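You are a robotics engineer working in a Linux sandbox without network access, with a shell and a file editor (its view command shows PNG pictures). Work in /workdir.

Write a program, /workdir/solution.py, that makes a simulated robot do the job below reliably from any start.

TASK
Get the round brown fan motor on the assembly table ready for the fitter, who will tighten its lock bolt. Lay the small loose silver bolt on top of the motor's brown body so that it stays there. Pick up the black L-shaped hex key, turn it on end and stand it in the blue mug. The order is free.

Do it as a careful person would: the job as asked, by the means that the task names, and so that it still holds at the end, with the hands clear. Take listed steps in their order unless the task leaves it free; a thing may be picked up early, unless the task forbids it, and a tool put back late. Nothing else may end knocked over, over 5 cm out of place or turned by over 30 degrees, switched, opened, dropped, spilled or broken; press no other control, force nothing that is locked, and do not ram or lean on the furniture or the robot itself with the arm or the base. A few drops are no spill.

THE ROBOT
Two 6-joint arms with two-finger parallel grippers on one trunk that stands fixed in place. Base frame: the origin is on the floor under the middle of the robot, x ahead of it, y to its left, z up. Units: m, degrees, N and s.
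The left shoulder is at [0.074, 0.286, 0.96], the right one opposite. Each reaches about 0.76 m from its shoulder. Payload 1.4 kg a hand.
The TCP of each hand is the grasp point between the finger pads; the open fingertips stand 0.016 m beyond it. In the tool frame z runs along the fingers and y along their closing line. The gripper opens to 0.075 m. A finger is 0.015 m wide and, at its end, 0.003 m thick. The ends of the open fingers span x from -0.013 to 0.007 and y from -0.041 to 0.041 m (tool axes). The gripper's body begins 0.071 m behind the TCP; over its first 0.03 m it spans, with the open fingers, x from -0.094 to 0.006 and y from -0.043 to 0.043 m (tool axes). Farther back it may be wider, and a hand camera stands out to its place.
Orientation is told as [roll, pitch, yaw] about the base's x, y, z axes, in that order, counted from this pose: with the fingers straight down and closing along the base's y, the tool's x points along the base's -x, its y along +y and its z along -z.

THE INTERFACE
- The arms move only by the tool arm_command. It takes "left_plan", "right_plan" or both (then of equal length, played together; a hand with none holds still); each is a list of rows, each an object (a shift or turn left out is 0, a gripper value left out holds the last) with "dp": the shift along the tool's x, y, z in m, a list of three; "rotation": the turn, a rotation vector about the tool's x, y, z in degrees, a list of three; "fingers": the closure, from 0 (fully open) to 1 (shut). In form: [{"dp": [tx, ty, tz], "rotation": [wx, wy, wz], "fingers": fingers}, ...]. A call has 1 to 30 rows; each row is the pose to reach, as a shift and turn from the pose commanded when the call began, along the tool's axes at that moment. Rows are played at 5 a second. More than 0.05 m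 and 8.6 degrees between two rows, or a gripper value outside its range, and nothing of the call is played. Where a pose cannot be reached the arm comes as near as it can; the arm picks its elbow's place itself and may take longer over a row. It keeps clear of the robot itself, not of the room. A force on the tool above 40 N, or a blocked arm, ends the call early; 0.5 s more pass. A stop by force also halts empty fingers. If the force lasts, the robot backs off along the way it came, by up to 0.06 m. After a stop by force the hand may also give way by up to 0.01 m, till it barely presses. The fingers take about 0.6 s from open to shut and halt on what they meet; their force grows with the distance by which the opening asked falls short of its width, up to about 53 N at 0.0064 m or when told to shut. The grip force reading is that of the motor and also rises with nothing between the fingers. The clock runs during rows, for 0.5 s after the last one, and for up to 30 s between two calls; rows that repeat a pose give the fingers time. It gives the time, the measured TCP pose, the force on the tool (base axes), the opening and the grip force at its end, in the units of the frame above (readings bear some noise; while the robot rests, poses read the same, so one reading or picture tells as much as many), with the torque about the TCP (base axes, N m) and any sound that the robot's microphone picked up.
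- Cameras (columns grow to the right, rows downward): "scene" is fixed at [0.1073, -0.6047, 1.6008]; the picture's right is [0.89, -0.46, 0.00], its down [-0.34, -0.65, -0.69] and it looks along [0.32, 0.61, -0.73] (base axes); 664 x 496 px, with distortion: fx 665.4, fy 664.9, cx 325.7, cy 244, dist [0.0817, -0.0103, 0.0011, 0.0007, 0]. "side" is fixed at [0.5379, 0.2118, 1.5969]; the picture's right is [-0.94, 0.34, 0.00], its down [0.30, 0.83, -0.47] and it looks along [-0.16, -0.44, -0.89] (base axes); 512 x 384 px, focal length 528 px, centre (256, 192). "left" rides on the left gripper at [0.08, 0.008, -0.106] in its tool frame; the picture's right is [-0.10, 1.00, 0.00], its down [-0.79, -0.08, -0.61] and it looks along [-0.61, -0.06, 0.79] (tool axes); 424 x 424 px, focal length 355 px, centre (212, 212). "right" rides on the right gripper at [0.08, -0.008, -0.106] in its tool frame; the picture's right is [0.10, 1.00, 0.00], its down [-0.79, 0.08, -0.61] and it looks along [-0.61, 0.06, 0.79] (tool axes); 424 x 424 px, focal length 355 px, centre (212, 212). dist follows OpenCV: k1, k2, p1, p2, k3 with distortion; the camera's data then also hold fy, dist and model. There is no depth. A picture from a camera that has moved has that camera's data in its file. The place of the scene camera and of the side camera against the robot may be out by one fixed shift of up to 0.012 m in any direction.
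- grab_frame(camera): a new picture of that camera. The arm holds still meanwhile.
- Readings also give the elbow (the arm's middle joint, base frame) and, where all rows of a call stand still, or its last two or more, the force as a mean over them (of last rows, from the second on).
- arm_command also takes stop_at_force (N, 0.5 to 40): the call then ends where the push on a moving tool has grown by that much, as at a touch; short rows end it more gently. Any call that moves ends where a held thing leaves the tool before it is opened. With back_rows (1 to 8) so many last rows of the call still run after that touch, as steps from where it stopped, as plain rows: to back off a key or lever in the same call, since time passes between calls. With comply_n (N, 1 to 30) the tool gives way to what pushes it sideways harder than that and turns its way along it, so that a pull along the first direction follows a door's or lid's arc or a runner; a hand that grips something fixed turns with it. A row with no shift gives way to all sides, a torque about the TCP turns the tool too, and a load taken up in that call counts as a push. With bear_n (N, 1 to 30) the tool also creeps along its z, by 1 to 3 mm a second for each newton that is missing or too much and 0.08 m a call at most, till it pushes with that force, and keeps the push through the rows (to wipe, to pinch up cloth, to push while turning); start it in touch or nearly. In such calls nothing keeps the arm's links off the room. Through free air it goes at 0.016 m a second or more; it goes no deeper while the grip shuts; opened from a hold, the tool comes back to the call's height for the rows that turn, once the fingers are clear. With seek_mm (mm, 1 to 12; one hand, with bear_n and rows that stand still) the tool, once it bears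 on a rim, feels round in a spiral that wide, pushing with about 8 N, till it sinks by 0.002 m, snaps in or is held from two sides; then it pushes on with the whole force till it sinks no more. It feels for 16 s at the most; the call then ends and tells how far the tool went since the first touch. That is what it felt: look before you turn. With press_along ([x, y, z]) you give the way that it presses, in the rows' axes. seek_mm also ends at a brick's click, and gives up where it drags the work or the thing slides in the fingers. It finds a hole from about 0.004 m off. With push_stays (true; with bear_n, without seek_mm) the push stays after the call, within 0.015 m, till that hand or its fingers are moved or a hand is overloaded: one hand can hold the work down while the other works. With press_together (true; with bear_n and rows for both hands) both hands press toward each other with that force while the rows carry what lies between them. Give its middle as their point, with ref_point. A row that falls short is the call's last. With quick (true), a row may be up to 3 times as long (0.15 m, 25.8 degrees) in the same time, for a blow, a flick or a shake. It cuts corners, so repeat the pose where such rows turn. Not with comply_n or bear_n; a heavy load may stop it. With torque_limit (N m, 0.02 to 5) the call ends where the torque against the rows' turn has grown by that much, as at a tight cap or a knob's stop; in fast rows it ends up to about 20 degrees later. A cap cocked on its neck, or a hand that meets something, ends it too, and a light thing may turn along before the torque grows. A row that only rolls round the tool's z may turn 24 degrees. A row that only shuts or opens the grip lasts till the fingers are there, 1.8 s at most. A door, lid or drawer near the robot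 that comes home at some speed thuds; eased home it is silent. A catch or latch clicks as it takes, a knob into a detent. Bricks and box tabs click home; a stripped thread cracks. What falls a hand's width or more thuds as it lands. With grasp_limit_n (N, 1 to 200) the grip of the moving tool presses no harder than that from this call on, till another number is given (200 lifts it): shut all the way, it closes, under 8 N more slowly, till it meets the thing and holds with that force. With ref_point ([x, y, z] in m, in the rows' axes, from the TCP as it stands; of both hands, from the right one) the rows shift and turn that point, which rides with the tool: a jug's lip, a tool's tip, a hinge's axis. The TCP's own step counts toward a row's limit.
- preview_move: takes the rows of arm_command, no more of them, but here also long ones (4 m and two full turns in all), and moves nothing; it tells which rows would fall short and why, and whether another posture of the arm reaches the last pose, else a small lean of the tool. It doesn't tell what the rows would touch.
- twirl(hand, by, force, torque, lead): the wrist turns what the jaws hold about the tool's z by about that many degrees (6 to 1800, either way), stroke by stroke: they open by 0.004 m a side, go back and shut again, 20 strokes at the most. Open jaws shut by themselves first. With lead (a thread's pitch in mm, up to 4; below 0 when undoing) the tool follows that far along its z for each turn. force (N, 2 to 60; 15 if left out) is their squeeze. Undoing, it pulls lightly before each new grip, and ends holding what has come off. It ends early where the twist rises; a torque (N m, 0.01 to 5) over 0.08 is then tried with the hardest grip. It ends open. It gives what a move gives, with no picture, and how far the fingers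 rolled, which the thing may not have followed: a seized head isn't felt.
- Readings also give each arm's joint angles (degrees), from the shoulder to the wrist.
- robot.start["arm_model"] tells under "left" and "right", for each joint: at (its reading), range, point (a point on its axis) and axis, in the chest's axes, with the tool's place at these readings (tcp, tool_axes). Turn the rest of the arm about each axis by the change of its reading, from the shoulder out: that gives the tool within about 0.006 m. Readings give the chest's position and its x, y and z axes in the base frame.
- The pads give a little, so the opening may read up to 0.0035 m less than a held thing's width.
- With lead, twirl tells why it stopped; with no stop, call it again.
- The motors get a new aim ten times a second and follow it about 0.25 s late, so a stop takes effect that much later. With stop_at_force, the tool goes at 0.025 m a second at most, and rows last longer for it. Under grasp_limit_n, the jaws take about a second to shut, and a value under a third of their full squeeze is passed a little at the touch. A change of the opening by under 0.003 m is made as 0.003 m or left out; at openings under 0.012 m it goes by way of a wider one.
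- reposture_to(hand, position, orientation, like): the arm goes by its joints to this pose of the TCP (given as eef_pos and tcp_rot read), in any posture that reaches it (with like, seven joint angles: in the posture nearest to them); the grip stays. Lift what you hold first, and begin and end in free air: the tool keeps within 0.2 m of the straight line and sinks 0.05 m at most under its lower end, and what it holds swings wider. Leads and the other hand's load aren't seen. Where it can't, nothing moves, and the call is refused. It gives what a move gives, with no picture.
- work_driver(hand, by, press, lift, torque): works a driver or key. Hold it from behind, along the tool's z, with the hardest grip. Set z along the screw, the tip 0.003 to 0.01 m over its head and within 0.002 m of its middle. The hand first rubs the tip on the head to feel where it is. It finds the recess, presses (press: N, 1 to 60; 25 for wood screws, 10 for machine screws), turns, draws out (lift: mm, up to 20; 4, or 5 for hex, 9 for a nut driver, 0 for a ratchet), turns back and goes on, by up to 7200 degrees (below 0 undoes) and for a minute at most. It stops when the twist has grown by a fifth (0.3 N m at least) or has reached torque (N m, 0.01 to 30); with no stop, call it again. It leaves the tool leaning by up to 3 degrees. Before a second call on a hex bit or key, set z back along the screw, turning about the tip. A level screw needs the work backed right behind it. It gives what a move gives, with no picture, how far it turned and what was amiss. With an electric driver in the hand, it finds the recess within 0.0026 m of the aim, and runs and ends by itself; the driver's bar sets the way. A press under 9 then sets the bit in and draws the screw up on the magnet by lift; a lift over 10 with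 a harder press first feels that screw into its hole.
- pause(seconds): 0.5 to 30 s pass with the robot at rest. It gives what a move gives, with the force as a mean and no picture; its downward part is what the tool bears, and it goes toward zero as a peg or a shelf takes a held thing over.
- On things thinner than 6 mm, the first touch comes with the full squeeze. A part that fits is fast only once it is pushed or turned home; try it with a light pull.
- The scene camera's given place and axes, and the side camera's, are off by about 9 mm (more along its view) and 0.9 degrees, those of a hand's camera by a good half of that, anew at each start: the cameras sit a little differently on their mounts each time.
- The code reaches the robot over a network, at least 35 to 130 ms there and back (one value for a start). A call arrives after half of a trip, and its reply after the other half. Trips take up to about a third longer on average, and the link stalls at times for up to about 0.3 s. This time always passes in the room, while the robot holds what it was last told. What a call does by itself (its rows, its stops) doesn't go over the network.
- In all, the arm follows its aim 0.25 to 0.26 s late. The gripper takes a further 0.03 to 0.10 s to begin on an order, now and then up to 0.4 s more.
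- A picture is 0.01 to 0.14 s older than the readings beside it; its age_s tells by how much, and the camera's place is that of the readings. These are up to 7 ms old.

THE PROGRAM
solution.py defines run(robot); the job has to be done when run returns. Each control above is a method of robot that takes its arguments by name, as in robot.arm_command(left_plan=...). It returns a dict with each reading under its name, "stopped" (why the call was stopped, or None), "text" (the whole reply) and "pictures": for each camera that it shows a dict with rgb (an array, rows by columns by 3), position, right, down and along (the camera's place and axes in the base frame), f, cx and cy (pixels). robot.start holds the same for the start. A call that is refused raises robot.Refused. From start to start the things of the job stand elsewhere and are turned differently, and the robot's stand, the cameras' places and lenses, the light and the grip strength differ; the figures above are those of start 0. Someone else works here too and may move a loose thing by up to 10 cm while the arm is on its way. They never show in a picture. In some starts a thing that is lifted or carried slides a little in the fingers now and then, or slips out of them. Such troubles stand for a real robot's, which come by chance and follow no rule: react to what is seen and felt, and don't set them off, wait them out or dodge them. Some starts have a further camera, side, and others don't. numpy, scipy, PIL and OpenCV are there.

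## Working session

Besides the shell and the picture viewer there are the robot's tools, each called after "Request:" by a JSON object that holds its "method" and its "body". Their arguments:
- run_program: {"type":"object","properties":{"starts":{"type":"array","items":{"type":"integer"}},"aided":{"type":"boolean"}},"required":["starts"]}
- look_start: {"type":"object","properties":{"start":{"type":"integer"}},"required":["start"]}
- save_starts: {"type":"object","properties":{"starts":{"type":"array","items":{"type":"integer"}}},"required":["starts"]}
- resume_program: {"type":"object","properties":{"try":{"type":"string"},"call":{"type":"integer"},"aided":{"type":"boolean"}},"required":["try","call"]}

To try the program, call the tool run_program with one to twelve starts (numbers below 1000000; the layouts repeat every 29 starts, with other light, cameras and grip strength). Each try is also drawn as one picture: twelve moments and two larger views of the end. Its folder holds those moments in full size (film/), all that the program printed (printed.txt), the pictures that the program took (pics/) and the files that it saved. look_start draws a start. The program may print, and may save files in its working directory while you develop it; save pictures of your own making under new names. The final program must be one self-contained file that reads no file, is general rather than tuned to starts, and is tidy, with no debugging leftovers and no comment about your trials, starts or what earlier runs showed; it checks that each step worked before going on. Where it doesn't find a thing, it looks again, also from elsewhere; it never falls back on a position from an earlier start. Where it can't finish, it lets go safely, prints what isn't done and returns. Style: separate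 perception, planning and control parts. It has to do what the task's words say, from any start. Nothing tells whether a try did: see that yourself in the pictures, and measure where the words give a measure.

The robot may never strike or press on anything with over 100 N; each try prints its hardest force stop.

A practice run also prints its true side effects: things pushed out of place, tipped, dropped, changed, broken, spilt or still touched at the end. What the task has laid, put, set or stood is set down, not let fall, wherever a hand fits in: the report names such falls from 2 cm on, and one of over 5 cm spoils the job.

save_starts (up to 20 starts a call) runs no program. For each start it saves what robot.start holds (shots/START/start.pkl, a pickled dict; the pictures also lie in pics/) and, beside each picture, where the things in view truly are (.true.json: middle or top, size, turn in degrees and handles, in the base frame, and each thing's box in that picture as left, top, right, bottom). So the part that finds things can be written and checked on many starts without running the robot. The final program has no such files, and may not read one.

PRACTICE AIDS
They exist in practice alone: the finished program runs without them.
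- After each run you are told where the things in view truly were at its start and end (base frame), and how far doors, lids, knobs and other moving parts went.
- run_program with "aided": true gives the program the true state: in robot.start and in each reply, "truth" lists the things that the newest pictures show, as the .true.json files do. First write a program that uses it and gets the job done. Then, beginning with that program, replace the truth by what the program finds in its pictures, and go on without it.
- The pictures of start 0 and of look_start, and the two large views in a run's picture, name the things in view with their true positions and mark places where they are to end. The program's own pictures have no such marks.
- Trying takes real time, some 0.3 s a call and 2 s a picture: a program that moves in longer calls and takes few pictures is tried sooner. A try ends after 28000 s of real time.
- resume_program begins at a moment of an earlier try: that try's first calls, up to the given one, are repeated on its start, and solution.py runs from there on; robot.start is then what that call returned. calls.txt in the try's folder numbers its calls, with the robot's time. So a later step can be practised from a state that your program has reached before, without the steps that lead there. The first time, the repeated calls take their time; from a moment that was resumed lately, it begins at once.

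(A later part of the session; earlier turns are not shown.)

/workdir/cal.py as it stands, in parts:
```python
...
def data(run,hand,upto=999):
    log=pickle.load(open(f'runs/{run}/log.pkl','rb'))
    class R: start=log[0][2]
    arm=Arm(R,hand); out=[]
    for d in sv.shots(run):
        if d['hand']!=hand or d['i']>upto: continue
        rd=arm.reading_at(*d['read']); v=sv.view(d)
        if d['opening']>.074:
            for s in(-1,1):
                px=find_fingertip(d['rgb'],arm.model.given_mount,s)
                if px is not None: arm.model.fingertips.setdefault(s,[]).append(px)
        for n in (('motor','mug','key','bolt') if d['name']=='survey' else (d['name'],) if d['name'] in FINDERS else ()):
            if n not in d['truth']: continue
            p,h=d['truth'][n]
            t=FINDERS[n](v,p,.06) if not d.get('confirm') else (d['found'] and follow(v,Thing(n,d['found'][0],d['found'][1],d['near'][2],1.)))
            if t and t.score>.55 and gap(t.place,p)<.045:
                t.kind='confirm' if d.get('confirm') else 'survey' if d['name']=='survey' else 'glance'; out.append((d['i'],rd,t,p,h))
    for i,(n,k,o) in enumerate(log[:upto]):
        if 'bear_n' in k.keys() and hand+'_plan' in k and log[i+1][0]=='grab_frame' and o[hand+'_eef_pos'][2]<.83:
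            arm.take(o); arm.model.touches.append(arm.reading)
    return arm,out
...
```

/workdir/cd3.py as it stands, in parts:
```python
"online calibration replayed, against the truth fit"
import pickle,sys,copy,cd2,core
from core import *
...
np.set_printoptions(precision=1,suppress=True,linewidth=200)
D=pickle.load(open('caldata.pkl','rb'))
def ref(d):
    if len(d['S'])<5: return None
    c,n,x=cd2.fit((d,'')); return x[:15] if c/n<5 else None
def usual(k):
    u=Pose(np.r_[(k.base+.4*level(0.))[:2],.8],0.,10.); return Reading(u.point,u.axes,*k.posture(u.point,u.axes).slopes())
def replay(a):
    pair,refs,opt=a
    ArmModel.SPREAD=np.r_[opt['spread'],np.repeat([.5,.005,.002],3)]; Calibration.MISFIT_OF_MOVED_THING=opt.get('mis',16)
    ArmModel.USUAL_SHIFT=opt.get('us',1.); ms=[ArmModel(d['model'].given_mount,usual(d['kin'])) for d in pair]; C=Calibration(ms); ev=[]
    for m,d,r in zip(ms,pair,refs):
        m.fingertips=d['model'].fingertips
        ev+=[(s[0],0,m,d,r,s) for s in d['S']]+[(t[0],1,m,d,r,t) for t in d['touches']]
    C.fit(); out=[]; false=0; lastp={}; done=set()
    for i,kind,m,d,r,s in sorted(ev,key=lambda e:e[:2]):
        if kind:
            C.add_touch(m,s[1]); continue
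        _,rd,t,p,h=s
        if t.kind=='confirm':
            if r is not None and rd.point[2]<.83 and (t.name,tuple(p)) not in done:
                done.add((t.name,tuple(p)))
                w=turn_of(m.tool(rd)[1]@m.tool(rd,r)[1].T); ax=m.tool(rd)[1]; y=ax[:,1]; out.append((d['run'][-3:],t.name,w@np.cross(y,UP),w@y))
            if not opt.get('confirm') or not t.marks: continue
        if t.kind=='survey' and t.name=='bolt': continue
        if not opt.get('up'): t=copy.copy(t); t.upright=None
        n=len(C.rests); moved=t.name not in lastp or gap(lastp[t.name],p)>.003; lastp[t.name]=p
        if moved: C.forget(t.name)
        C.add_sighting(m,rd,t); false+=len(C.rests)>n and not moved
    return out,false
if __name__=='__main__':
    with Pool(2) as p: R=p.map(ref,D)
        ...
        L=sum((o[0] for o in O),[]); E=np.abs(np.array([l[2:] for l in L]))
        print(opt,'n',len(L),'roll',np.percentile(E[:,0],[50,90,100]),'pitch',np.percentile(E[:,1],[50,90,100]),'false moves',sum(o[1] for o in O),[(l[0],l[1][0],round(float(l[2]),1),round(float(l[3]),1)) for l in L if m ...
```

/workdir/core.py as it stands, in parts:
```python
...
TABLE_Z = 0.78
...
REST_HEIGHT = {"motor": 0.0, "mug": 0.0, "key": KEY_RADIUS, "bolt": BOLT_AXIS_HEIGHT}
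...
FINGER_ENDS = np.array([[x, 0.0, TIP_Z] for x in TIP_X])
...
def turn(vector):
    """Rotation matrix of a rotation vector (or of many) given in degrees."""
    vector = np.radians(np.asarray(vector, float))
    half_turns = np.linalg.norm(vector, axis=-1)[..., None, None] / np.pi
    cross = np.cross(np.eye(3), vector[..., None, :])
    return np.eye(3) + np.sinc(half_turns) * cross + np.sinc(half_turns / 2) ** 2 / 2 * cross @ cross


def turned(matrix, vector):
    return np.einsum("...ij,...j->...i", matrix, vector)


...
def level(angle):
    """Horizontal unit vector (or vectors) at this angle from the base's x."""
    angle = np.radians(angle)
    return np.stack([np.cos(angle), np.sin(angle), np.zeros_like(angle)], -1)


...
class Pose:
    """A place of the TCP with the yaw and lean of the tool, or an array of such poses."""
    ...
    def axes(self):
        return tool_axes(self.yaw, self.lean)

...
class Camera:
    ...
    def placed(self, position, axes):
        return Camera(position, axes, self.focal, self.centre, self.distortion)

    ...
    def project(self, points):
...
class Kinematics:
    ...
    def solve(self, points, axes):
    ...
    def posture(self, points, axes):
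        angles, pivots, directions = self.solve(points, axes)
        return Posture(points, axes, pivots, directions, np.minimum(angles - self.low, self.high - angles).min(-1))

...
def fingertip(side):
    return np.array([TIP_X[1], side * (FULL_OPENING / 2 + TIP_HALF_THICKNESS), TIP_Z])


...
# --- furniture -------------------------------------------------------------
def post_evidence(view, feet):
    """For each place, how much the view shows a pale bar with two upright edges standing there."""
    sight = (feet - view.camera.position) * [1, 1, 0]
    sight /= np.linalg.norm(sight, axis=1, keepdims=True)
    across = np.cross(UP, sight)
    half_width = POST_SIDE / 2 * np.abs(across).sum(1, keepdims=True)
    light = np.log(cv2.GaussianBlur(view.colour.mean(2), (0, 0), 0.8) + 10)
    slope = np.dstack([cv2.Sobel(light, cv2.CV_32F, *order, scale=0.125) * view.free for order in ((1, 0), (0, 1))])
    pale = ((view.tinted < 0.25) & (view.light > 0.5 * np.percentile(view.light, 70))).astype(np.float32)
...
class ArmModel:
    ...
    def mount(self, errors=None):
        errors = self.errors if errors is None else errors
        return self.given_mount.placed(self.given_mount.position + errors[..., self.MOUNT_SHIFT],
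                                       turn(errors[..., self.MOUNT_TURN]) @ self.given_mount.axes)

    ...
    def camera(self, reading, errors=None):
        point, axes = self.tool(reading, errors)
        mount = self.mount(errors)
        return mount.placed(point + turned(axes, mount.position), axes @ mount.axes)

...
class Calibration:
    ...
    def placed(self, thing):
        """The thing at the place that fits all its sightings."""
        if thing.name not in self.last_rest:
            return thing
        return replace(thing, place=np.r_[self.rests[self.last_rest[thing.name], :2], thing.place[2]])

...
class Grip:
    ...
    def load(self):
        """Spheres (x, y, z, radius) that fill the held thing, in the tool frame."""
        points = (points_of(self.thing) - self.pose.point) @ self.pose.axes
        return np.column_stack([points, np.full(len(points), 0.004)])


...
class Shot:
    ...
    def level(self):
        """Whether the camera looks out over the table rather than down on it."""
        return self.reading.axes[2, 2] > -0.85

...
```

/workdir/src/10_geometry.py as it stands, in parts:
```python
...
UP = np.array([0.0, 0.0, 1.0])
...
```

```bash
cd /workdir && export OMP_NUM_THREADS=1 && sed -i 's/arm.reading_at(/arm.kinematics.posture(/' cal.py replay.py && sed -i 's/return Reading(u.point,u.axes,\*k.posture(u.point,u.axes).slopes())/return k.posture(u.point,u.axes)/' cd3.py && time python3 cd1.py && python3 - <<'EOF'
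import cd2,numpy as np
from multiprocessing import Pool
with Pool(2) as p: O=p.map(cd2.fit,[(d,'') for d in cd2.D])
c=np.array([o[0] for o in O]); n=np.array([o[1] for o in O]); X=np.array([o[2] for o in O])
print('cost/n',(c.sum()/n.sum()).round(2),np.percentile(c/n,[10,50,90,100])); print(X[:,:6].mean(0),X[:,:6].std(0))
print([(d['run'][-3:],d['hand'][0],round(x,1),o[2][:6].round(0).tolist()) for d,x,o in zip(cd2.D,c/n,O) if x>1.6])
EOF
time python3 cd3.py "[dict(spread=[1,2.5,4,5,1.6,2.5],mis=30,up=1,us=.0035),dict(spread=[1,2.5,4,5,1.6,2.5],mis=30,up=1,us=.0035,confirm=1)]"
```

```text
80 1176
cost/n 1.17 [ 0.4   0.65  1.63 10.04]
[-0.18  0.65 -0.51  0.76  0.24  0.28] [0.55 1.14 1.92 3.33 1.16 2.22]
[('174', 'r', np.float64(1.6), [-0.0, 1.0, -1.0, -4.0, 1.0, 2.0]), ('175', 'l', np.float64(3.1), [-0.0, 2.0, -1.0, 6.0, -0.0, 1.0]), ('179', 'l', np.float64(9.1), [-1.0, -0.0, 6.0, -8.0, 0.0, -5.0]), ('180', 'r', np.float64(2.7), [-1.0, 4.0, -5.0, 9.0, -1.0, 5.0]), ('185', 'r', np.float64(10.0), [-1.0, 1.0, -2.0, 3.0, -0.0, -1.0]), ('198', 'l', np.float64(2.0), [-0.0, 2.0, -0.0, 6.0, -1.0, 3.0]), ('233', 'r', np.float64(1.7), [-0.0, 1.0, -0.0, 3.0, 0.0, 1.0]), ('238', 'r', np.float64(3.3), [-1.0, 7.0, -11.0, 12.0, 0.0, 2.0])]
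{'spread': [1, 2.5, 4, 5, 1.6, 2.5], 'mis': 30, 'up': 1, 'us': 0.0035} n 101 roll [0.2 0.7 2.1] pitch [0.1 0.6 1.5] false moves 0 []
{'spread': [1, 2.5, 4, 5, 1.6, 2.5], 'mis': 30, 'up': 1, 'us': 0.0035, 'confirm': 1} n 101 roll [0.3 0.8 2. ] pitch [0.1 0.7 1.6] false moves 3 []
real	1m34.257s
user	2m45.128s
sys	0m1.418s

real	0m50.990s
user	1m28.515s
sys	0m0.129s
```

```bash
cd /workdir && export OMP_NUM_THREADS=1 && cat > cd4.py <<'EOF'
"other error models against the truth"
import pickle,sys
from core import *
from multiprocessing import Pool
np.set_printoptions(precision=1,suppress=True,linewidth=200)
D=[d for d in pickle.load(open('caldata.pkl','rb')) if len(d['S'])>=6]
def fit(a):
    d,var=a; m=d['model']; kin=d['kin']
    S=[(rd,t,p,h) for i,rd,t,p,h in d['S'] if t.marks]; T=[rd for i,rd in d['touches']]
    w=lambda c,s:np.array(s,float)*(c in var)+1e-6
    spread=np.r_[[2,6,8,8,4,6] if 'J' in var else [.8,.8,.8,1.6,1.6,2.4],[.5]*3,[.005]*3,[.03 if 'S' in var else .002]*3,w('t',[4]*3),w('b',[4]*3),w('p',[4]),w('x',[.03]*3)]
    def tool(rd,E):
        p,ax=m.tool(rd,E[:,:15]); return p+turned(ax,E[:,22:25]),turn(E[:,21:22]*rd.directions[1])@turn(E[:,18:21])@ax@turn(E[:,15:18])
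    def R(E):
        out=[E/spread]; mt=m.mount(E[:,:15])
        for side,px in m.fingertips.items(): out.append((mt.project(fingertip(side))-np.median(px,0))/.7)
        for rd in T:
            p,ax=tool(rd,E); out.append((p[:,2:]+(ax[:,2]@FINGER_ENDS.T).min(1,keepdims=True)-TABLE_Z)/.0012)
        for rd,th,p,h in S:
            q,ax=tool(rd,E); cam=mt.placed(q+turned(ax,mt.position),ax@mt.axes); place=np.r_[p[:2],TABLE_Z+REST_HEIGHT[th.name]]
            for own,px in th.marks: out.append((cam.project(place+turn([0,0,h or 0])@own)-px)/2)
            if th.distance: out.append((np.linalg.norm(place+th.marks[0][0]-cam.position,axis=1,keepdims=True)/th.distance-1)/.015)
            if th.upright: out.append(np.degrees(cam.axes@th.upright[0])[:,:2]/np.hypot(.6,.5*th.upright[1]))
        return np.concatenate(out,1)
    def J(x):
        r=R(np.r_[[x],x+np.diag(1e-4*spread)]); return (r[1:]-r[0]).T/(1e-4*spread)
    r=least_squares(lambda x:R(x[None])[0],np.zeros(len(spread)),J,x_scale=spread,loss='huber',f_scale=2.5,max_nfev=30)
    Js=r.jac*spread; logdet=np.linalg.slogdet(Js.T@Js)[1]
    return 2*r.cost,len(r.fun)-len(spread),r.x,logdet
if __name__=='__main__':
    for var in sys.argv[1:]:
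        with Pool(2) as p: O=p.map(fit,[(d,var) for d in D])
        c=np.array([o[0] for o in O]); n=np.array([o[1] for o in O]); X=np.array([o[2] for o in O]); ok=np.array([d['run'][-3:]+d['hand'][0] not in('179l','185r') for d in D])
        print(repr(var),'cost',c[ok].sum().round(),'evidence',(c+[o[3] for o in O])[ok].sum().round(),'n',n[ok].sum(),'std',X[ok].std(0)*np.r_[[1]*9,[1e3]*6,[1]*7,[1e3]*3])
        for d,o in zip(D,O):
            if d['run'][-3:]+d['hand'][0] in('238r','180r','175l','198l'): print('    ',d['run'][-3:],round(o[0]),o[1],o[2]*np.r_[[1]*9,[1e3]*6,[1]*7,[1e3]*3])
EOF
python3 cd4.py - J t b p JS Jx Jt Jtbp
```

```text
'-' cost 4495.0 evidence 8179.0 n 4409 std [0.5 0.8 1.1 2.7 1.1 2.2 0.3 0.4 0.3 4.7 3.1 5.3 9.1 1.7 1.1 0.  0.  0.  0.  0.  0.  0.  0.  0.  0. ]
     175 193 58 [-0.2  1.2 -0.   5.8 -0.2  1.   0.3 -0.4 -0.3  1.8  0.9  4.4 25.3 -0.3  0.4  0.  -0.  -0.  -0.  -0.  -0.  -0.   0.   0.  -0. ]
     180 135 35 [-1.   1.7 -1.4  5.1 -1.3  5.7 -0.5 -0.1 -0.5 -3.3  3.8  5.9  2.8  5.5  1.3 -0.  -0.  -0.   0.   0.  -0.   0.  -0.   0.   0. ]
     198 235 164 [-0.1  1.3 -0.   5.7 -0.7  2.3 -0.  -1.  -0.1 -9.2  8.9 10.7 27.3  2.8  0.1  0.  -0.   0.   0.  -0.  -0.  -0.   0.  -0.  -0. ]
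     198 179 81 [-0.2  1.4  0.4  5.3 -0.8  2.6 -0.  -1.  -0.4 -9.7  8.9 11.7 27.9  3.   2.5  0.  -0.   0.   0.  -0.  -0.  -0.   0.  -0.  -0. ]
     238 444 100 [-1.   5.6 -8.5  9.8 -0.   1.9  0.3 -0.4  0.3  3.4 -0.7  5.6 -1.6  2.7  1.6  0.  -0.   0.   0.  -0.  -0.   0.  -0.  -0.   0. ]
'J' cost 3961.0 evidence 8831.0 n 4409 std [0.6 1.1 1.8 3.2 1.2 2.2 0.3 0.4 0.3 4.7 3.2 5.3 8.8 1.6 1.3 0.  0.  0.  0.  0.  0.  0.  0.  0.  0. ]
     175 177 58 [-0.3  1.7 -0.9  6.5 -0.1  1.   0.4 -0.4 -0.2  1.9  1.2  4.6 24.7  0.2 -0.   0.  -0.  -0.  -0.  -0.  -0.  -0.   0.   0.  -0. ]
     180 94 35 [-1.1  3.8 -5.4  8.5 -0.5  4.6 -0.2 -0.9 -0.4 -1.7  4.8  6.8  3.4  3.8  0.7 -0.  -0.  -0.   0.  -0.  -0.  -0.  -0.   0.   0. ]
     198 219 164 [-0.1  1.4 -0.2  5.8 -0.8  2.3 -0.  -1.  -0.1 -9.2  9.  10.8 26.8  2.7 -0.   0.  -0.   0.   0.  -0.  -0.  -0.   0.  -0.  -0. ]
     198 164 81 [-0.1  1.6 -0.   5.6 -0.8  2.7  0.  -1.  -0.4 -9.7  9.  11.8 27.   2.8  2.3  0.  -0.   0.  -0.  -0.  -0.  -0.   0.  -0.  -0. ]
     238 334 100 [ -1.1   6.6 -10.7  11.6   0.2   2.    0.3  -0.7   0.5   4.1  -0.6   5.8  -0.3   2.7   0.4   0.   -0.    0.    0.   -0.   -0.    0.   -0.   -0.    0. ]
't' cost 4138.0 evidence 8559.0 n 4409 std [0.5 0.8 1.1 2.6 1.2 1.9 0.1 0.1 0.3 4.7 3.2 5.3 8.7 2.  1.  0.7 0.6 1.8 0.  0.  0.  0.  0.  0.  0. ]
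     175 188 58 [-0.3  1.2  0.1  5.7 -0.1  3.6  0.1 -0.1 -0.3  1.2  0.5  4.2 24.7 -0.4  1.1  0.4 -0.4 -2.6 -0.  -0.  -0.  -0.   0.   0.  -0. ]
     180 122 35 [-1.   1.3 -1.   6.2 -3.3  2.7  0.   0.2 -0.3 -3.9  5.3  5.7  6.  12.1  1.3 -3.5 -1.2  0.4  0.   0.  -0.   0.  -0.   0.   0. ]
     198 185 164 [  0.2   1.3   0.    5.4  -0.8  -1.   -0.1  -0.4  -0.8 -10.5   8.6  10.5  25.7   2.    0.1  -0.3  -0.4   4.4  -0.   -0.   -0.   -0.    0.   -0.   -0. ]
     198 150 81 [  0.3   1.4   0.    5.3  -0.7  -1.5  -0.1  -0.3  -0.8 -10.8   8.6  10.8  25.5   2.6   0.4  -0.2  -0.2   4.9  -0.   -0.   -0.   -0.    0.   -0.   -0. ]
     238 435 100 [-1.   5.9 -9.3 10.4  0.1  1.3  0.   0.4  0.1  1.9 -1.5  4.7 -1.5  1.9  0.9  0.3 -1.   2.   0.  -0.  -0.   0.  -0.   0.   0. ]
'b' cost 3989.0 evidence 8485.0 n 4409 std [0.6 0.8 1.1 2.6 1.3 2.2 0.2 0.3 0.3 4.7 3.2 5.3 8.6 1.6 1.  0.  0.  0.  1.  0.7 1.  0.  0.  0.  0. ]
     175 175 58 [-0.1  1.3 -0.1  6.4 -0.2  1.5 -0.3  0.5 -0.5 -0.2 -0.7  3.7 24.7 -1.3  0.7 -0.   0.  -0.  -1.3 -1.4  0.  -0.   0.   0.  -0. ]
     180 124 35 [-0.4  1.7 -1.4  5.9 -3.4  3.8 -0.4  0.2 -0.5 -3.9  4.3  5.7  4.2  6.2  1.8 -0.  -0.  -0.   3.3  0.4 -1.2  0.  -0.   0.   0. ]
     198 204 164 [  0.3   1.7  -0.9   6.4  -1.1   1.7  -0.4  -0.2  -0.4 -11.2   8.1  10.8  24.1   1.7  -0.4  -0.    0.    0.    0.4  -1.2  -1.5  -0.    0.   -0.   -0. ]
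     198 163 81 [  0.2   1.4   0.1   5.6  -1.3   2.2  -0.2  -0.1  -0.6 -11.5   8.4  10.8  26.2   2.7   1.5  -0.    0.    0.    0.4  -1.3  -0.9  -0.    0.   -0.   -0. ]
     238 417 100 [-0.6  5.4 -8.5 10.6 -1.3  1.8  0.4  0.4  0.2  1.5 -0.4  4.7  1.4  1.7  1.1  0.  -0.  -0.   2.5 -0.7 -0.8  0.  -0.   0.   0. ]
'p' cost 4258.0 evidence 8214.0 n 4409 std [0.5 0.8 1.1 2.4 1.1 2.2 0.3 0.2 0.3 4.7 3.1 5.3 8.8 1.6 1.  0.  0.  0.  0.  0.  0.  1.1 0.  0.  0. ]
     175 175 58 [-0.2  1.1 -0.1  6.8 -0.3  1.3 -0.1  0.3 -0.4  0.  -0.2  4.  26.8 -1.4  0.7 -0.   0.  -0.  -0.  -0.  -0.  -1.9  0.   0.  -0. ]
     180 134 35 [-0.9  1.6 -1.1  4.4 -1.4  6.1 -0.5 -0.4 -0.5 -2.7  3.8  6.3  1.7  4.7  1.3 -0.  -0.  -0.   0.  -0.  -0.   1.  -0.   0.   0. ]
     198 215 164 [ -0.2   1.5  -0.7   7.1  -0.6   2.5  -0.1  -0.4  -0.2 -11.1   8.9  11.1  28.2   1.4  -1.1   0.    0.    0.    0.   -0.   -0.   -1.8   0.   -0.    0. ]
     198 166 81 [ -0.2   1.5  -0.2   6.6  -0.6   2.9  -0.1  -0.4  -0.6 -11.1   8.6  11.2  28.5   1.5   1.3  -0.   -0.    0.    0.   -0.   -0.   -1.7   0.   -0.    0. ]
     238 444 100 [-1.1  5.6 -8.5  9.6  0.   1.9  0.3 -0.6  0.4  3.8 -0.6  5.7 -2.1  2.6  1.7  0.  -0.   0.   0.  -0.  -0.   0.4 -0.  -0.   0. ]
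'JS' cost 2719.0 evidence 8551.0 n 4409 std [ 0.6  0.9  1.7  3.3  1.2  2.2  0.3  0.3  0.3  4.7  3.1  5.3 11.3  4.7  4.4  0.   0.   0.   0.   0.   0.   0.   0.   0.   0. ]
     175 118 58 [-0.4  1.3 -0.4  6.4 -0.3  0.9  0.4 -0.6 -0.2  2.2  1.2  4.7 28.4  1.   0.   0.  -0.  -0.  -0.  -0.  -0.  -0.   0.   0.  -0. ]
     180 61 35 [-3.8  2.4 -2.   7.2 -0.6  3.8 -0.7 -1.2 -0.7 -0.7  3.3  6.9  4.  29.3  3.8 -0.  -0.  -0.   0.  -0.   0.  -0.  -0.   0.  -0. ]
     198 156 164 [-0.2  1.2  0.1  5.7 -0.8  2.3 -0.1 -1.  -0.2 -9.1  8.7 10.7 28.4  3.1  0.3  0.  -0.   0.   0.  -0.  -0.  -0.   0.  -0.  -0. ]
     198 93 81 [-0.4  1.3  1.4  4.6 -1.   2.7 -0.2 -1.  -0.6 -9.6  8.4 11.5 30.8  3.6  5.8 -0.  -0.   0.   0.  -0.  -0.  -0.   0.  -0.  -0. ]
     238 327 100 [ -1.9   6.2 -10.6  11.8   0.    2.    0.2  -0.6   0.4   3.9  -0.8   5.7  -2.   10.6  -2.5   0.   -0.    0.    0.   -0.   -0.    0.   -0.   -0.    0. ]
'Jx' cost 3190.0 evidence 9343.0 n 4409 std [0.6 1.1 1.8 3.2 1.2 2.2 0.3 0.3 0.3 4.7 3.  5.3 7.9 1.3 1.  0.  0.  0.  0.  0.  0.  0.  2.6 2.2 3.3]
     175 135 58 [-0.3  1.3  0.8  4.7 -0.3  0.7  0.2 -0.3 -0.2  0.8  0.8  5.5 23.8  0.9 -0.1  0.  -0.   0.  -0.  -0.  -0.  -0.   0.3  2.5 -8.3]
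     180 73 35 [-2.3  3.  -4.3  8.2  0.7  1.  -0.2 -0.7 -0.4 -1.7  4.6  6.1  3.   2.5 -0.  -0.  -0.   0.   0.  -0.  -0.  -0.  -6.2  5.4  6.1]
     198 165 164 [  0.3   1.6  -0.3   5.5  -0.8   3.5  -0.4  -0.8  -0.9 -10.    7.8  11.5  24.8   1.9   0.4  -0.   -0.    0.    0.   -0.    0.   -0.    1.1  -3.2  -1.3]
     198 120 81 [  0.4   1.8  -1.5   6.2  -0.5   3.5  -0.4  -0.4  -0.9 -10.9   7.8  11.3  22.9   2.5  -0.8  -0.   -0.    0.   -0.   -0.    0.   -0.    3.2  -4.5   0.3]
     238 242 100 [ -0.6   5.7 -10.3  11.4  -1.1   3.6  -0.8  -0.4  -0.3   4.2  -3.8   4.7  -2.3   1.8   1.8  -0.   -0.    0.    0.   -0.   -0.   -0.   -1.7  -2.2  10.9]
'Jt' cost 3607.0 evidence 9185.0 n 4409 std [0.6 1.2 1.9 3.2 1.2 2.4 0.1 0.1 0.3 4.7 3.2 5.3 8.4 1.4 1.2 0.5 0.6 2.  0.  0.  0.  0.  0.  0.  0. ]
     175 171 58 [-0.4  1.7 -0.6  6.2 -0.   4.4  0.1 -0.2 -0.3  1.2  0.3  4.3 23.9  0.1  1.1  0.6 -0.5 -3.5 -0.  -0.  -0.  -0.   0.   0.  -0. ]
     180 78 35 [-1.7  4.7 -7.2 11.3  0.3  3.7  0.   0.1 -0.3 -3.6  5.3  5.6  8.5  4.   0.8 -0.5 -3.2 -2.4  0.  -0.  -0.   0.  -0.   0.   0. ]
     198 171 164 [  0.3   1.4  -0.2   5.5  -0.8  -1.   -0.1  -0.4  -0.8 -10.4   8.6  10.5  25.3   2.   -0.   -0.3  -0.4   4.4  -0.   -0.   -0.   -0.    0.   -0.   -0. ]
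     198 136 81 [  0.4   1.6  -0.6   5.7  -0.6  -1.7  -0.1  -0.3  -0.8 -10.8   8.7  10.9  24.    2.3   0.   -0.1  -0.2   5.2  -0.   -0.   -0.   -0.    0.   -0.   -0. ]
     238 316 100 [ -1.    7.  -11.6  12.3   0.2   0.9   0.    0.3   0.1   2.1  -1.6   4.7  -0.2   1.7  -0.4   0.2  -1.3   2.9   0.   -0.   -0.    0.   -0.   -0.    0. ]
'Jtbp' cost 2948.0 evidence 9349.0 n 4409 std [0.8 1.2 1.8 2.8 1.4 2.4 0.1 0.1 0.3 4.7 3.2 5.3 7.2 1.3 1.  0.8 0.7 1.7 1.4 1.8 1.3 2.5 0.  0.  0. ]
     175 149 58 [-0.1  1.6 -0.6  6.9 -0.5  3.2  0.1  0.1 -0.3  0.3  0.4  4.6 23.4 -1.6  1.9 -0.6  0.8 -2.6 -0.6 -1.2 -0.8 -1.3 -0.   0.  -0. ]
     180 50 35 [-1.3  3.8 -5.4  8.5 -1.1  4.1  0.   0.1 -0.3 -3.6  5.3  5.6  3.   2.7  1.  -2.  -2.6 -4.6  4.6 -6.1 -3.7  9.  -0.   0.   0. ]
     198 150 164 [  0.4   1.8  -1.1   6.9  -0.9  -0.2   0.   -0.2  -0.7 -11.3   8.9  10.9  24.5   0.6  -0.9  -0.4   0.2   3.4   0.3  -0.6  -0.4  -1.3   0.   -0.    0. ]
     198 127 81 [  0.4   1.9  -1.2   6.7  -0.6  -1.    0.   -0.2  -0.8 -11.2   8.8  11.1  23.5   1.3  -0.7  -0.4   0.5   4.3  -0.1  -0.7  -0.4  -0.9   0.   -0.   -0. ]
     238 219 100 [ -0.8   7.1 -11.7  11.2  -0.2   1.5   0.1   0.2   0.1   2.4  -1.4   4.3  -3.3  -1.8  -0.4   0.1  -1.5   1.6   5.5  -9.7  -0.1  12.6  -0.   -0.    0. ]
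```

```bash
cd /workdir && export OMP_NUM_THREADS=1 && cat > cd5.py <<'EOF'
"truth fit with the usual-pose residual"
import pickle,sys
from core import *
from multiprocessing import Pool
np.set_printoptions(precision=1,suppress=True,linewidth=200)
D=[d for d in pickle.load(open('caldata.pkl','rb'))]
def usual(k,r=.4,z=.8,lean=10.):
    u=Pose(np.r_[(k.base+r*level(0.))[:2],z],0.,lean); return k.posture(u.point,u.axes)
def fit(a):
    d,o=a; m=d['model']; kin=d['kin']; U=usual(kin,*o.get('u',()))
    S=[(rd,t,p,h) for i,rd,t,p,h in d['S'] if t.marks]; T=[rd for i,rd in d['touches']]
    spread=np.r_[o['j'],[.5]*3,[.005]*3,o['s']]
    def R(E):
        out=[E/spread,(m.tool(U,E)[0]-U.point)/o['us']]; mt=m.mount(E)
        for side,px in m.fingertips.items(): out.append((mt.project(fingertip(side))-np.median(px,0))/.7)
        for rd in T:
            p,ax=m.tool(rd,E); out.append((p[:,2:]+(ax[:,2]@FINGER_ENDS.T).min(1,keepdims=True)-TABLE_Z)/.0012)
        for rd,th,p,h in S:
            cam=m.camera(rd,E); place=np.r_[p[:2],TABLE_Z+REST_HEIGHT[th.name]]
            for own,px in th.marks: out.append((cam.project(place+turn([0,0,h or 0])@own)-px)/2)
            if th.distance: out.append((np.linalg.norm(place+th.marks[0][0]-cam.position,axis=1,keepdims=True)/th.distance-1)/.015)
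            if th.upright: out.append(np.degrees(cam.axes@th.upright[0])[:,:2]/np.hypot(.6,.5*th.upright[1]))
        return np.concatenate(out,1)
    def J(x):
        r=R(np.r_[[x],x+np.diag(1e-4*spread)]); return (r[1:]-r[0]).T/(1e-4*spread)
    r=least_squares(lambda x:R(x[None])[0],np.zeros(len(spread)),J,x_scale=spread,loss='huber',f_scale=2.5,max_nfev=30)
    return 2*r.cost,len(r.fun)-len(spread),r.x,m.tool(U,r.x)[0]-U.point
if __name__=='__main__':
    D=[d for d in D if len(d['S'])>=6]
    for o in eval(sys.argv[1]):
        with Pool(2) as p: O=p.map(fit,[(d,o) for d in D])
        c=np.array([o[0] for o in O]); n=np.array([o[1] for o in O]); X=np.array([o[2] for o in O]); ok=np.array([d['run'][-3:]+d['hand'][0] not in('179l','185r') for d in D])
        U=np.array([o[3] for o in O])[ok]*1e3
        print(o,'cost',c[ok].sum().round(),'n',n[ok].sum(),'std',X[ok].std(0)*np.r_[[1]*9,[1e3]*6],'usual',U.mean(0),U.std(0))
        if o.get('v'):
          for d,x in sorted(zip(D,O),key=lambda a:(int(a[0]['run'][-3:])%29,a[0]['hand'])):
            if len(d['S'])>=14: print('  ',int(d['run'][-3:])%29,d['hand'][0],round(x[0]),x[1],x[2][:6],x[2][12:]*1e3,x[3]*1e3)
EOF
python3 cd5.py "[dict(j=[1,2.5,4,5,1.6,2.5],s=[.002]*3,us=.0035),dict(j=[1,2.5,4,5,1.6,2.5],s=[.02]*3,us=.0035),dict(j=[1,1.5,2,4,1.6,2.5],s=[.02]*3,us=.0035),dict(j=[1,2.5,4,5,1.6,2.5],s=[.02]*3,us=1,v=1)]"
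```

```text
{'j': [1, 2.5, 4, 5, 1.6, 2.5], 's': [0.002, 0.002, 0.002], 'us': 0.0035} cost 4204.0 n 4625 std [0.5 1.1 1.7 3.2 1.1 2.1 0.3 0.4 0.3 4.7 3.1 5.3 9.  1.6 1.3] usual [-0.1 -0.1 -0.4] [2.2 2.  2.3]
{'j': [1, 2.5, 4, 5, 1.6, 2.5], 's': [0.02, 0.02, 0.02], 'us': 0.0035} cost 2942.0 n 4625 std [ 0.4  0.9  1.5  3.2  1.1  2.1  0.3  0.4  0.3  4.7  3.1  5.4 11.4  3.3  3.1] usual [-0.1 -0.1 -0.1] [1.9 1.1 2.1]
{'j': [1, 1.5, 2, 4, 1.6, 2.5], 's': [0.02, 0.02, 0.02], 'us': 0.0035} cost 3002.0 n 4625 std [ 0.4  0.8  1.4  3.1  1.1  2.2  0.3  0.3  0.3  4.7  3.1  5.3 11.5  3.5  2.8] usual [-0.1 -0.1 -0.1] [2.2 1.1 2.2]
{'j': [1, 2.5, 4, 5, 1.6, 2.5], 's': [0.02, 0.02, 0.02], 'us': 1, 'v': 1} cost 2874.0 n 4625 std [ 0.5  0.9  1.5  3.2  1.1  2.1  0.3  0.3  0.3  4.7  3.1  5.3 11.2  4.1  3.4] usual [-0.1  0.1 -0.1] [3.1 1.6 2.3]
   0 r 74 82 [-0.3  1.1  0.7 -5.8  0.8  1.8] [-18.5  -3.3  13.4] [-1.4 -1.5  3.9]
   0 r 48 68 [-0.3  1.2  0.3 -5.8  0.7  1.8] [-19.2  -3.3  12.2] [-0.5 -2.1  3.1]
   1 r 63 64 [0.1 1.1 0.9 1.9 0.7 0.9] [17.8 -3.9  5.9] [ 0.8 -0.4 -4. ]
   2 l 17 60 [-0.4  0.4  0.3 -2.2  0.3  1.2] [-4.7  1.3  5.2] [1.4 0.1 1.1]
   2 l 38 124 [ 0.   0.6 -0.3 -1.8  0.1  1.3] [-8.4 -1.8  4.6] [-0.3 -0.5  1.9]
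   3 l 79 91 [-0.3  1.9 -1.6 -2.1  1.9  2.1] [-14.1  -4.6   7.3] [-0.4  0.7  0.6]
   3 l 30 83 [-0.3  0.4 -0.5 -2.4  1.8  2. ] [-12.   -3.5   3.6] [0.3 1.1 3.1]
   4 r 34 73 [ 0.1  1.2 -0.1 -0.5 -0.6  2.9] [ 1.5 -1.   7.9] [0.8 0.1 0.5]
   4 r 38 68 [ 0.1  0.6  0.2 -0.3 -0.7  2.7] [ 1.  -0.9  5.6] [-0.6  0.   1. ]
   5 l 402 66 [  2.    0.5   9.6 -12.8   0.1  -2.6] [-36.3 -23.4  46.4] [-48.4 -11.3   8.7]
   5 r 29 63 [-0.  -0.4  1.6 -6.5 -0.3 -0.4] [-17.6   1.6   6.8] [0.6 0.2 4.4]
   5 r 54 72 [ 0.1  0.1  1.2 -6.2 -0.6 -0.5] [-18.1   2.    9.2] [0.4 0.5 4.8]
   6 l 28 80 [-0.3  0.4 -0.3 -2.   2.4 -0.2] [-8.5 -4.3  3.5] [ 0.4 -0.1  1.7]
   6 l 14 71 [-0.7  0.1 -0.1 -2.1  2.5 -0.5] [-7.  -2.4  2. ] [ 2.  -0.8  1.8]
   6 r 343 103 [ -1.7   6.1 -10.1  11.3  -0.    2. ] [-1.9  9.1 -0.9] [-3.7 -1.5 -1.5]
   7 l 24 79 [-0.8 -0.   0.7  1.4  1.3 -2.1] [12.5  2.4  0.5] [ 1.8 -0.7 -1.8]
   10 r 70 69 [-0.3  0.3  0.2  1.2  1.5 -2.3] [ 7.7 -1.6  2.2] [ 0.6 -1.  -0.6]
   10 r 54 88 [-0.5  0.7 -0.1  1.5  1.6 -2.6] [ 8.1 -0.6  3.7] [ 0.3 -1.1 -0.7]
   10 r 36 64 [-0.5  0.7 -0.1  1.3  1.6 -2.6] [ 7.1 -0.4  3.7] [ 0.1 -1.4 -0.7]
   11 r 776 82 [-0.6  1.4 -2.2  3.1 -0.6 -0.7] [ 4.2  8.6 -0.4] [ 1.3  1.9 -0.9]
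   12 r 46 74 [-0.1  0.3  0.7 -1.  -0.2  1.3] [ 0.8 -1.2  4.6] [-0.1 -1.6  0.2]
   13 l 43 136 [-0.6  0.3  0.3 -3.   0.1  1.7] [-7.6  2.3  4.3] [ 2.4 -0.4  1. ]
   13 l 28 98 [-0.6  0.1 -0.  -2.7  0.   2. ] [-8.8  2.2  2.1] [ 2.3 -0.1  1.3]
   13 l 31 100 [-0.3  0.6 -0.4 -2.5 -0.1  1.9] [-11.5   1.7   4.6] [0.2 0.8 2.6]
   14 l 50 101 [-0.4  0.2  0.5 -0.1  1.6 -1.7] [ 4.9 -0.5  3.1] [ 1.6  0.  -0.3]
   15 r 34 73 [ 0.1  1.4 -0.6 -0.4  1.2 -1.9] [ 0.5 -4.5  6.9] [ 1.7 -1.6 -0.1]
   15 r 32 68 [-0.   0.7 -0.2 -0.2  1.1 -2.1] [ 1.2 -2.3  4.2] [ 1.2 -1.1  0.2]
   16 l 77 119 [ 0.8  0.5 -0.3 -0.3 -1.5  4.1] [-3.2 -2.8  2.3] [-1.4  1.8  0.4]
   17 l 55 119 [-0.5 -0.4  1.7  1.8  1.  -0. ] [17.4 -0.7  1.7] [-0.1 -1.  -1.6]
   20 l 48 82 [-0.2  0.8  1.4  1.4  1.6 -3.9] [16.1  0.   8.1] [-1.2  0.2 -2.2]
   20 r 55 86 [-0.9  0.8 -0.3 -1.   2.6 -0.5] [-3.9 -1.7  5.3] [ 0.1 -0.8  1.2]
   21 l 18 65 [-0.2  0.1  0.4  1.  -0.6 -0.6] [8.3 2.5 1.1] [ 1.  -0.8 -0.9]
   21 r 43 64 [-0.1  1.1 -0.2  3.8  0.5 -2.4] [16.   0.3  3.7] [-1.8 -1.  -2. ]
   21 r 24 61 [ 0.   0.9  0.6  3.1  0.2 -1.4] [18.8  1.4  4.9] [-1.1  0.9 -2.6]
   21 r 48 61 [-0.2  1.4 -0.2  3.4  0.7 -2.8] [14.9 -0.4  5.3] [-2.5 -1.8 -2.7]
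   22 l 52 79 [-1.2 -0.1  0.8  0.5  3.2 -1.6] [10.1 -2.2  0.7] [ 2.9 -2.3 -1.5]
   22 l 28 58 [-1.1 -0.3  0.8  0.5  3.2 -0.8] [ 8.7 -2.5  1.3] [ 2.2 -1.3  0.3]
   24 l 159 167 [-0.2  1.2  0.1  5.7 -0.8  2.3] [28.3  3.   0.3] [-0.1  1.2 -6.4]
   24 l 96 84 [-0.4  1.3  1.3  4.6 -1.   2.7] [30.7  3.6  5.7] [-1.1  0.5 -5.7]
   25 l 25 72 [-0.5  0.7 -1.3  4.3  1.4 -0.7] [14.3  1.5 -4.2] [ 2.1  1.9 -3.7]
   25 r 38 61 [ 0.7  0.3  0.5  0.7 -1.2 -0.6] [ 7.6 -0.8  4.1] [0.2 0.1 0.2]
   28 r 39 63 [0.  0.9 0.4 1.5 0.7 1.8] [11.7 -3.6  6.5] [ 0.  -0.2 -0.7]
```

```bash
cd /workdir && export OMP_NUM_THREADS=1 && python3 - <<'EOF'
import cd5,cal
from core import *
for d in cd5.D:
    if d['run'][-3:]+d['hand'][0] in ('238r',):
        c,n,x,u=cd5.fit((d,dict(j=[.6,.9,1,5,1.5,2.3],s=[.03]*3,us=.004))); print(d['run'],c,n,x*np.r_[[1]*9,[1e3]*6],u*1e3)
        m=d['model']
        for s,r in zip(d['S'],cal.res(m,x,d['S'])):
            th=s[2]; up=np.degrees(m.camera(s[1],x).axes@th.upright[0])[:2] if th.upright else ''
            print(s[0],th.name,th.kind,r,up,d['kin'].solve(s[1].point,s[1].axes)[0].round(0))
        for i,rd in d['touches']:
            p,ax=m.tool(rd,x); print(i,'touch',round((p[2]+(ax[2]@FINGER_ENDS.T).min()-TABLE_Z)*1e3,1))
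EOF
```

```text
020_start238 406.0997936004531 103 [-1.4  5.9 -9.2 10.5 -0.2  1.9  0.1 -0.5  0.3  3.6 -1.1  5.7 -1.5  6.8  1.3] [-4.8 -2.  -1.4]
62 motor glance [-6.1 -0.1  1.4] [-0.   0.6] [ 31. -59.  53.  75.   0.  -0.]
64 bolt glance [ 3.3 -0.7]  [ 16. -41.  35.  79.   1.  -1.]
66 bolt glance [2.8 4.9]  [  9. -32.  38.  69.  33. -66.]
70 bolt confirm [1.1 1.6]  [  8. -28.  31.  75.  34. -70.]
76 bolt confirm [-0.6  1.7]  [  9. -23.  28.  76.  35. -74.]
85 bolt confirm [ 1.7 -2.5]  [  7. -17.  16.  91.  38. -87.]
93 bolt confirm [ 1.8 -3.9]  [  7. -17.  15.  85.  38. -76.]
112 motor glance [-4.1  0.1  2.1] [0.  0.6] [ 31. -59.  53.  77.   4.   5.]
114 bolt glance [ 3.4 -0.6]  [ 14. -44.  38.  76.   3.   4.]
116 motor glance [-5.7 -1.   1.7] [-0.2  0.5] [ 30. -60.  56.  73.   4.   4.]
118 bolt glance [4.9 1.6]  [ 14. -44.  39.  76.   4.   3.]
120 bolt glance [1.4 5.1]  [ 11. -32.  36.  70.  25. -55.]
124 bolt glance [-5.9 -3.8]  [  5. -27.  28.  84.   9. 104.]
128 bolt glance [-0.8  5.5]  [ 11. -38.  45.  64.  30. -59.]
132 bolt glance [0.  1.9]  [  7. -28.  29.  85.   4. 109.]
135 motor glance [-6.6 -1.   1.4] [0.  0.4] [ 30. -63.  57.  71.   4.   2.]
137 bolt glance [2.8 1.7]  [ 16. -45.  43.  74.   4.   2.]
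139 bolt glance [1.3 2.2]  [ 12. -32.  36.  71.  25. -56.]
143 bolt glance [-4.2 -2.4]  [  5. -28.  29.  83.   8. 105.]
147 bolt glance [1.8 7. ]  [  9. -41.  53.  57.  35. -58.]
151 bolt confirm [-1.  -2.8]  [ 10. -30.  33.  76.  27. -66.]
158 bolt confirm [ 0.3 -2.7]  [ 11. -23.  26.  79.  28. -76.]
166 bolt confirm [ 1.3 -0.8]  [ 11. -24.  28.  75.  27. -71.]
179 motor glance [-5.1 -0.9  1.8] [0.  0.5] [ 30. -61.  56.  73.   4.   3.]
181 bolt glance [6.9 2.3]  [ 14. -47.  44.  73.   4.   2.]
183 bolt glance [ 6.4 -0.2]  [ 14. -41.  38.  70.   4.   3.]
185 bolt glance [-4.2 -0.1]  [ 16. -34.  42.  52.  -9.  26.]
190 bolt confirm [-3.1  2.7]  [ 17. -38.  47.  49.  -9.  25.]
197 bolt confirm [1.6 7.7]  [ 17. -34.  50.  43.  -9.  25.]
206 bolt confirm [-4.4 10.5]  [ 17. -37.  55.  41.  -9.  24.]
222 motor glance [-4.2 -1.8  1.7] [-0.   0.6] [ 30. -62.  58.  71.   4.   2.]
224 bolt glance [5.2 1.2]  [ 11. -44.  37.  82.   3.   2.]
227 bolt glance [-1.5 -5.6]  [  17.  -32.   36.   81.    4. -102.]
231 bolt confirm [-0.  -4.6]  [ 19. -24.  23.  87.  -7. -92.]
237 bolt confirm [ 2.  -3.5]  [ 20. -23.  27.  81.  -7. -93.]
75 touch 4.1
84 touch 7.2
92 touch 6.6
157 touch 4.1
165 touch 3.4
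196 touch -1.6
205 touch -2.5
236 touch 3.8
```

```bash
cd /workdir && export OMP_NUM_THREADS=1 && python3 - <<'EOF'
import cd5,cal
from core import *
for d in cd5.D:
    if d['run'][-3:]+d['hand'][0] in ('238r',):
        d['touches']=[t for t in d['touches'] if t[0] in(196,205)]
        c,n,x,u=cd5.fit((d,dict(j=[.6,.9,1,5,1.5,2.3],s=[.03]*3,us=.004))); print(d['run'],c,n,x*np.r_[[1]*9,[1e3]*6],u*1e3)
        m=d['model']
        for s,r in list(zip(d['S'],cal.res(m,x,d['S'])))[::2]:
            th=s[2]; up=np.degrees(m.camera(s[1],x).axes@th.upright[0])[:2] if th.upright else ''
            print(s[0],th.name,th.kind,r,up,d['kin'].solve(s[1].point,s[1].axes)[0].round(0),s[3].round(4))
        print(m.fingertips)
EOF
ls runs/020_start238/pics | head -3; cat sv.py
```

```text
020_start238 300.6652667688745 97 [-1.3  5.8 -9.  10.7 -0.4  2.1 -0.1 -0.5  0.1  4.1 -1.9  5.8 -0.1  6.5  2.8] [-4.7 -2.1  0.4]
62 motor glance [-5.6  0.3  2.1] [0.2 0.7] [ 31. -59.  53.  75.   0.  -0.] [ 0.5 -0.   0.8]
66 bolt glance [2.4 3.6]  [  9. -32.  38.  69.  33. -66.] [ 0.6 -0.2  0.8]
76 bolt confirm [-0.6 -0.6]  [  9. -23.  28.  76.  35. -74.] [ 0.6 -0.2  0.8]
93 bolt confirm [ 1.6 -6.2]  [  7. -17.  15.  85.  38. -76.] [ 0.6 -0.2  0.8]
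114 bolt glance [ 3.6 -0.5]  [ 14. -44.  38.  76.   3.   4.] [ 0.6 -0.2  0.8]
118 bolt glance [5.1 1.6]  [ 14. -44.  39.  76.   4.   3.] [ 0.6 -0.2  0.8]
124 bolt glance [-6.  -4.1]  [  5. -27.  28.  84.   9. 104.] [ 0.6 -0.2  0.8]
132 bolt glance [-0.1  1.2]  [  7. -28.  29.  85.   4. 109.] [ 0.6 -0.2  0.8]
137 bolt glance [3.3 1.6]  [ 16. -45.  43.  74.   4.   2.] [ 0.6 -0.2  0.8]
143 bolt glance [-4.2 -2.8]  [  5. -28.  29.  83.   8. 105.] [ 0.6 -0.2  0.8]
151 bolt confirm [-1.4 -3.9]  [ 10. -30.  33.  76.  27. -66.] [ 0.6 -0.2  0.8]
166 bolt confirm [ 1.2 -2.9]  [ 11. -24.  28.  75.  27. -71.] [ 0.6 -0.2  0.8]
181 bolt glance [7.  2.2]  [ 14. -47.  44.  73.   4.   2.] [ 0.6 -0.1  0.8]
185 bolt glance [-3.5 -2. ]  [ 16. -34.  42.  52.  -9.  26.] [ 0.6 -0.1  0.8]
197 bolt confirm [2.4 5. ]  [ 17. -34.  50.  43.  -9.  25.] [ 0.6 -0.1  0.8]
222 motor glance [-3.7 -1.4  2.4] [0.2 0.6] [ 30. -62.  58.  71.   4.   2.] [ 0.5 -0.   0.8]
227 bolt glance [-2.2 -5.4]  [  17.  -32.   36.   81.    4. -102.] [ 0.6 -0.2  0.8]
237 bolt confirm [ 1.9 -3.7]  [ 20. -23.  27.  81.  -7. -93.] [ 0.6 -0.2  0.8]
{1: [array([312.1, 191.1]), array([312.4, 191. ]), array([312.3, 190.9]), array([312.5, 190.7]), array([312.4, 190.9]), array([312.5, 190.8]), array([312.1, 190.4]), array([312.1, 190.5]), array([312.7, 190.8]), array([312.1, 190.5]), array([312.2, 190.9]), array([312.1, 191.1]), array([312.2, 191. ]), array([312., 191.]), array([312.5, 191. ]), array([312.4, 190.8]), array([312.4, 190.9])], -1: [array([115.7, 174.1]), array([115.6, 174.7]), array([115.7, 174.6]), array([115.7, 174.7]), array([115.6, 174.5]), array([115.6, 174.8]), array([115.6, 174.6]), array([115.7, 174.6]), array([116. , 174.9]), array([115.6, 174.6]), array([115.9, 174.9]), array([115.5, 174.6]), array([115.6, 174.5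]), array([115.8, 174.8]), array([115.9, 174.8]), array([115.8, 175. ]), array([115.9, 174.7]), array([115.9, 174.7]), array([116. , 174.7]), array([115.6, 174.7]), array([115.8, 174.3]), array([115.7, 174.7])]}
000_left.json
000_left.png
000_right.json
"sv.py ncols scale filter runs... : montage of kept shots with found marks"
import sys,pickle,lib,cv2,re
from core import *
def shots(run): return pickle.load(open(f'/workdir/runs/{run}/shots.pkl','rb'))
def view(d): return View(d['rgb'],Camera(*d['cam']),hand_mask(Camera(*d['mount']),d['opening'],(424,424),5))
def draw(im,cam,name,place,h):
    if name=='bolt': P=bolt_outline(cam,place,h)[0]
    elif name=='key': P=place+np.linspace(0,KEY_LONG,8)[:,None]*level(h)
    elif name in('motor','bolt_on_motor'): P=np.r_[ring(.0718,.032,24),ring(.008,.115,8)]+place
    else: P=np.r_[ring(RIM_RADIUS,RIM_HEIGHT,24),ring(.039,.002,12)]+place
    for u in cam.project(P): cv2.circle(im,tuple(np.rint(u).astype(int)),1,(255,0,0) if name in('key','bolt') else (0,255,0),-1)
if __name__=='__main__':
    ims=[]; sc=float(sys.argv[2])
    for run in sys.argv[4:]:
        for d in shots(run):
            if not re.search(sys.argv[3],d['name']+str(d['i'])): continue
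            im=d['rgb'].copy()
            if d['found']: draw(im,Camera(*d['cam']),d['name'],*d['found'][:2])
            im=cv2.resize(im,None,fx=sc,fy=sc,interpolation=cv2.INTER_AREA)
            cv2.putText(im,f"{run.split('start')[1]}:{d['i']} {d['name'][:6]} {d.get('evidence',d['found'][2] if d['found'] else 0):.2f}",(3,14),0,.5,(255,255,0),1); ims.append(im)
    lib.mont(ims,int(sys.argv[1]),'/workdir/view/a.png')
```

```bash
cd /workdir && export OMP_NUM_THREADS=1 && python3 - <<'EOF'
s=open('/workdir/cd3.py').read()
s=s.replace("import pickle,sys,copy,cd2,core","import pickle,sys,copy,cd5,core")
s=s.replace("c,n,x=cd2.fit((d,''))","c,n,x,_=cd5.fit((d,dict(j=[1,2.5,4,5,1.6,2.5],s=[.03]*3,us=.004)))")
s=s.replace("np.repeat([.5,.005,.002],3)","np.repeat([.5,.005,opt.get('s',.002)],3)")
s=s.replace("out.append((d['run'][-3:],t.name,w@np.cross(y,UP),w@y))","out.append((d['run'][-3:],t.name,w@np.cross(y,UP),w@y,1e3*(m.tool(rd)[0]-m.tool(rd,r)[0])[2]))")
s=s.replace("'false moves'","'z',np.percentile(E[:,2],[50,90,100]),'false moves'")
open('/workdir/cd3.py','w').write(s)
EOF
python3 cd3.py "[dict(spread=[1,2.5,4,5,1.6,2.5],mis=30,up=1,us=.0035),dict(spread=[1,2.5,4,5,1.6,2.5],mis=30,up=1,us=.003,s=.02),dict(spread=[.8,1.5,2.5,4,1.6,2.4],mis=30,up=1,us=.003,s=.02),dict(spread=[.6,.9,1.2,3.5,1.5,2.3],mis=30,up=1,us=.003,s=.02)]"
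```

```text
{'spread': [1, 2.5, 4, 5, 1.6, 2.5], 'mis': 30, 'up': 1, 'us': 0.0035} n 101 roll [0.3 0.8 2.1] pitch [0.2 0.8 1.3] z [0.6 1.5 4.3] false moves 0 []
{'spread': [1, 2.5, 4, 5, 1.6, 2.5], 'mis': 30, 'up': 1, 'us': 0.003, 's': 0.02} n 101 roll [0.3 0.8 1.7] pitch [0.2 0.6 1.2] z [0.5 1.3 3.6] false moves 0 []
{'spread': [0.8, 1.5, 2.5, 4, 1.6, 2.4], 'mis': 30, 'up': 1, 'us': 0.003, 's': 0.02} n 101 roll [0.2 0.8 2.1] pitch [0.1 0.6 1.2] z [0.5 1.2 3.3] false moves 0 []
{'spread': [0.6, 0.9, 1.2, 3.5, 1.5, 2.3], 'mis': 30, 'up': 1, 'us': 0.003, 's': 0.02} n 101 roll [0.3 0.8 2.4] pitch [0.2 0.7 1.2] z [0.5 1.2 3. ] false moves 1 []
```

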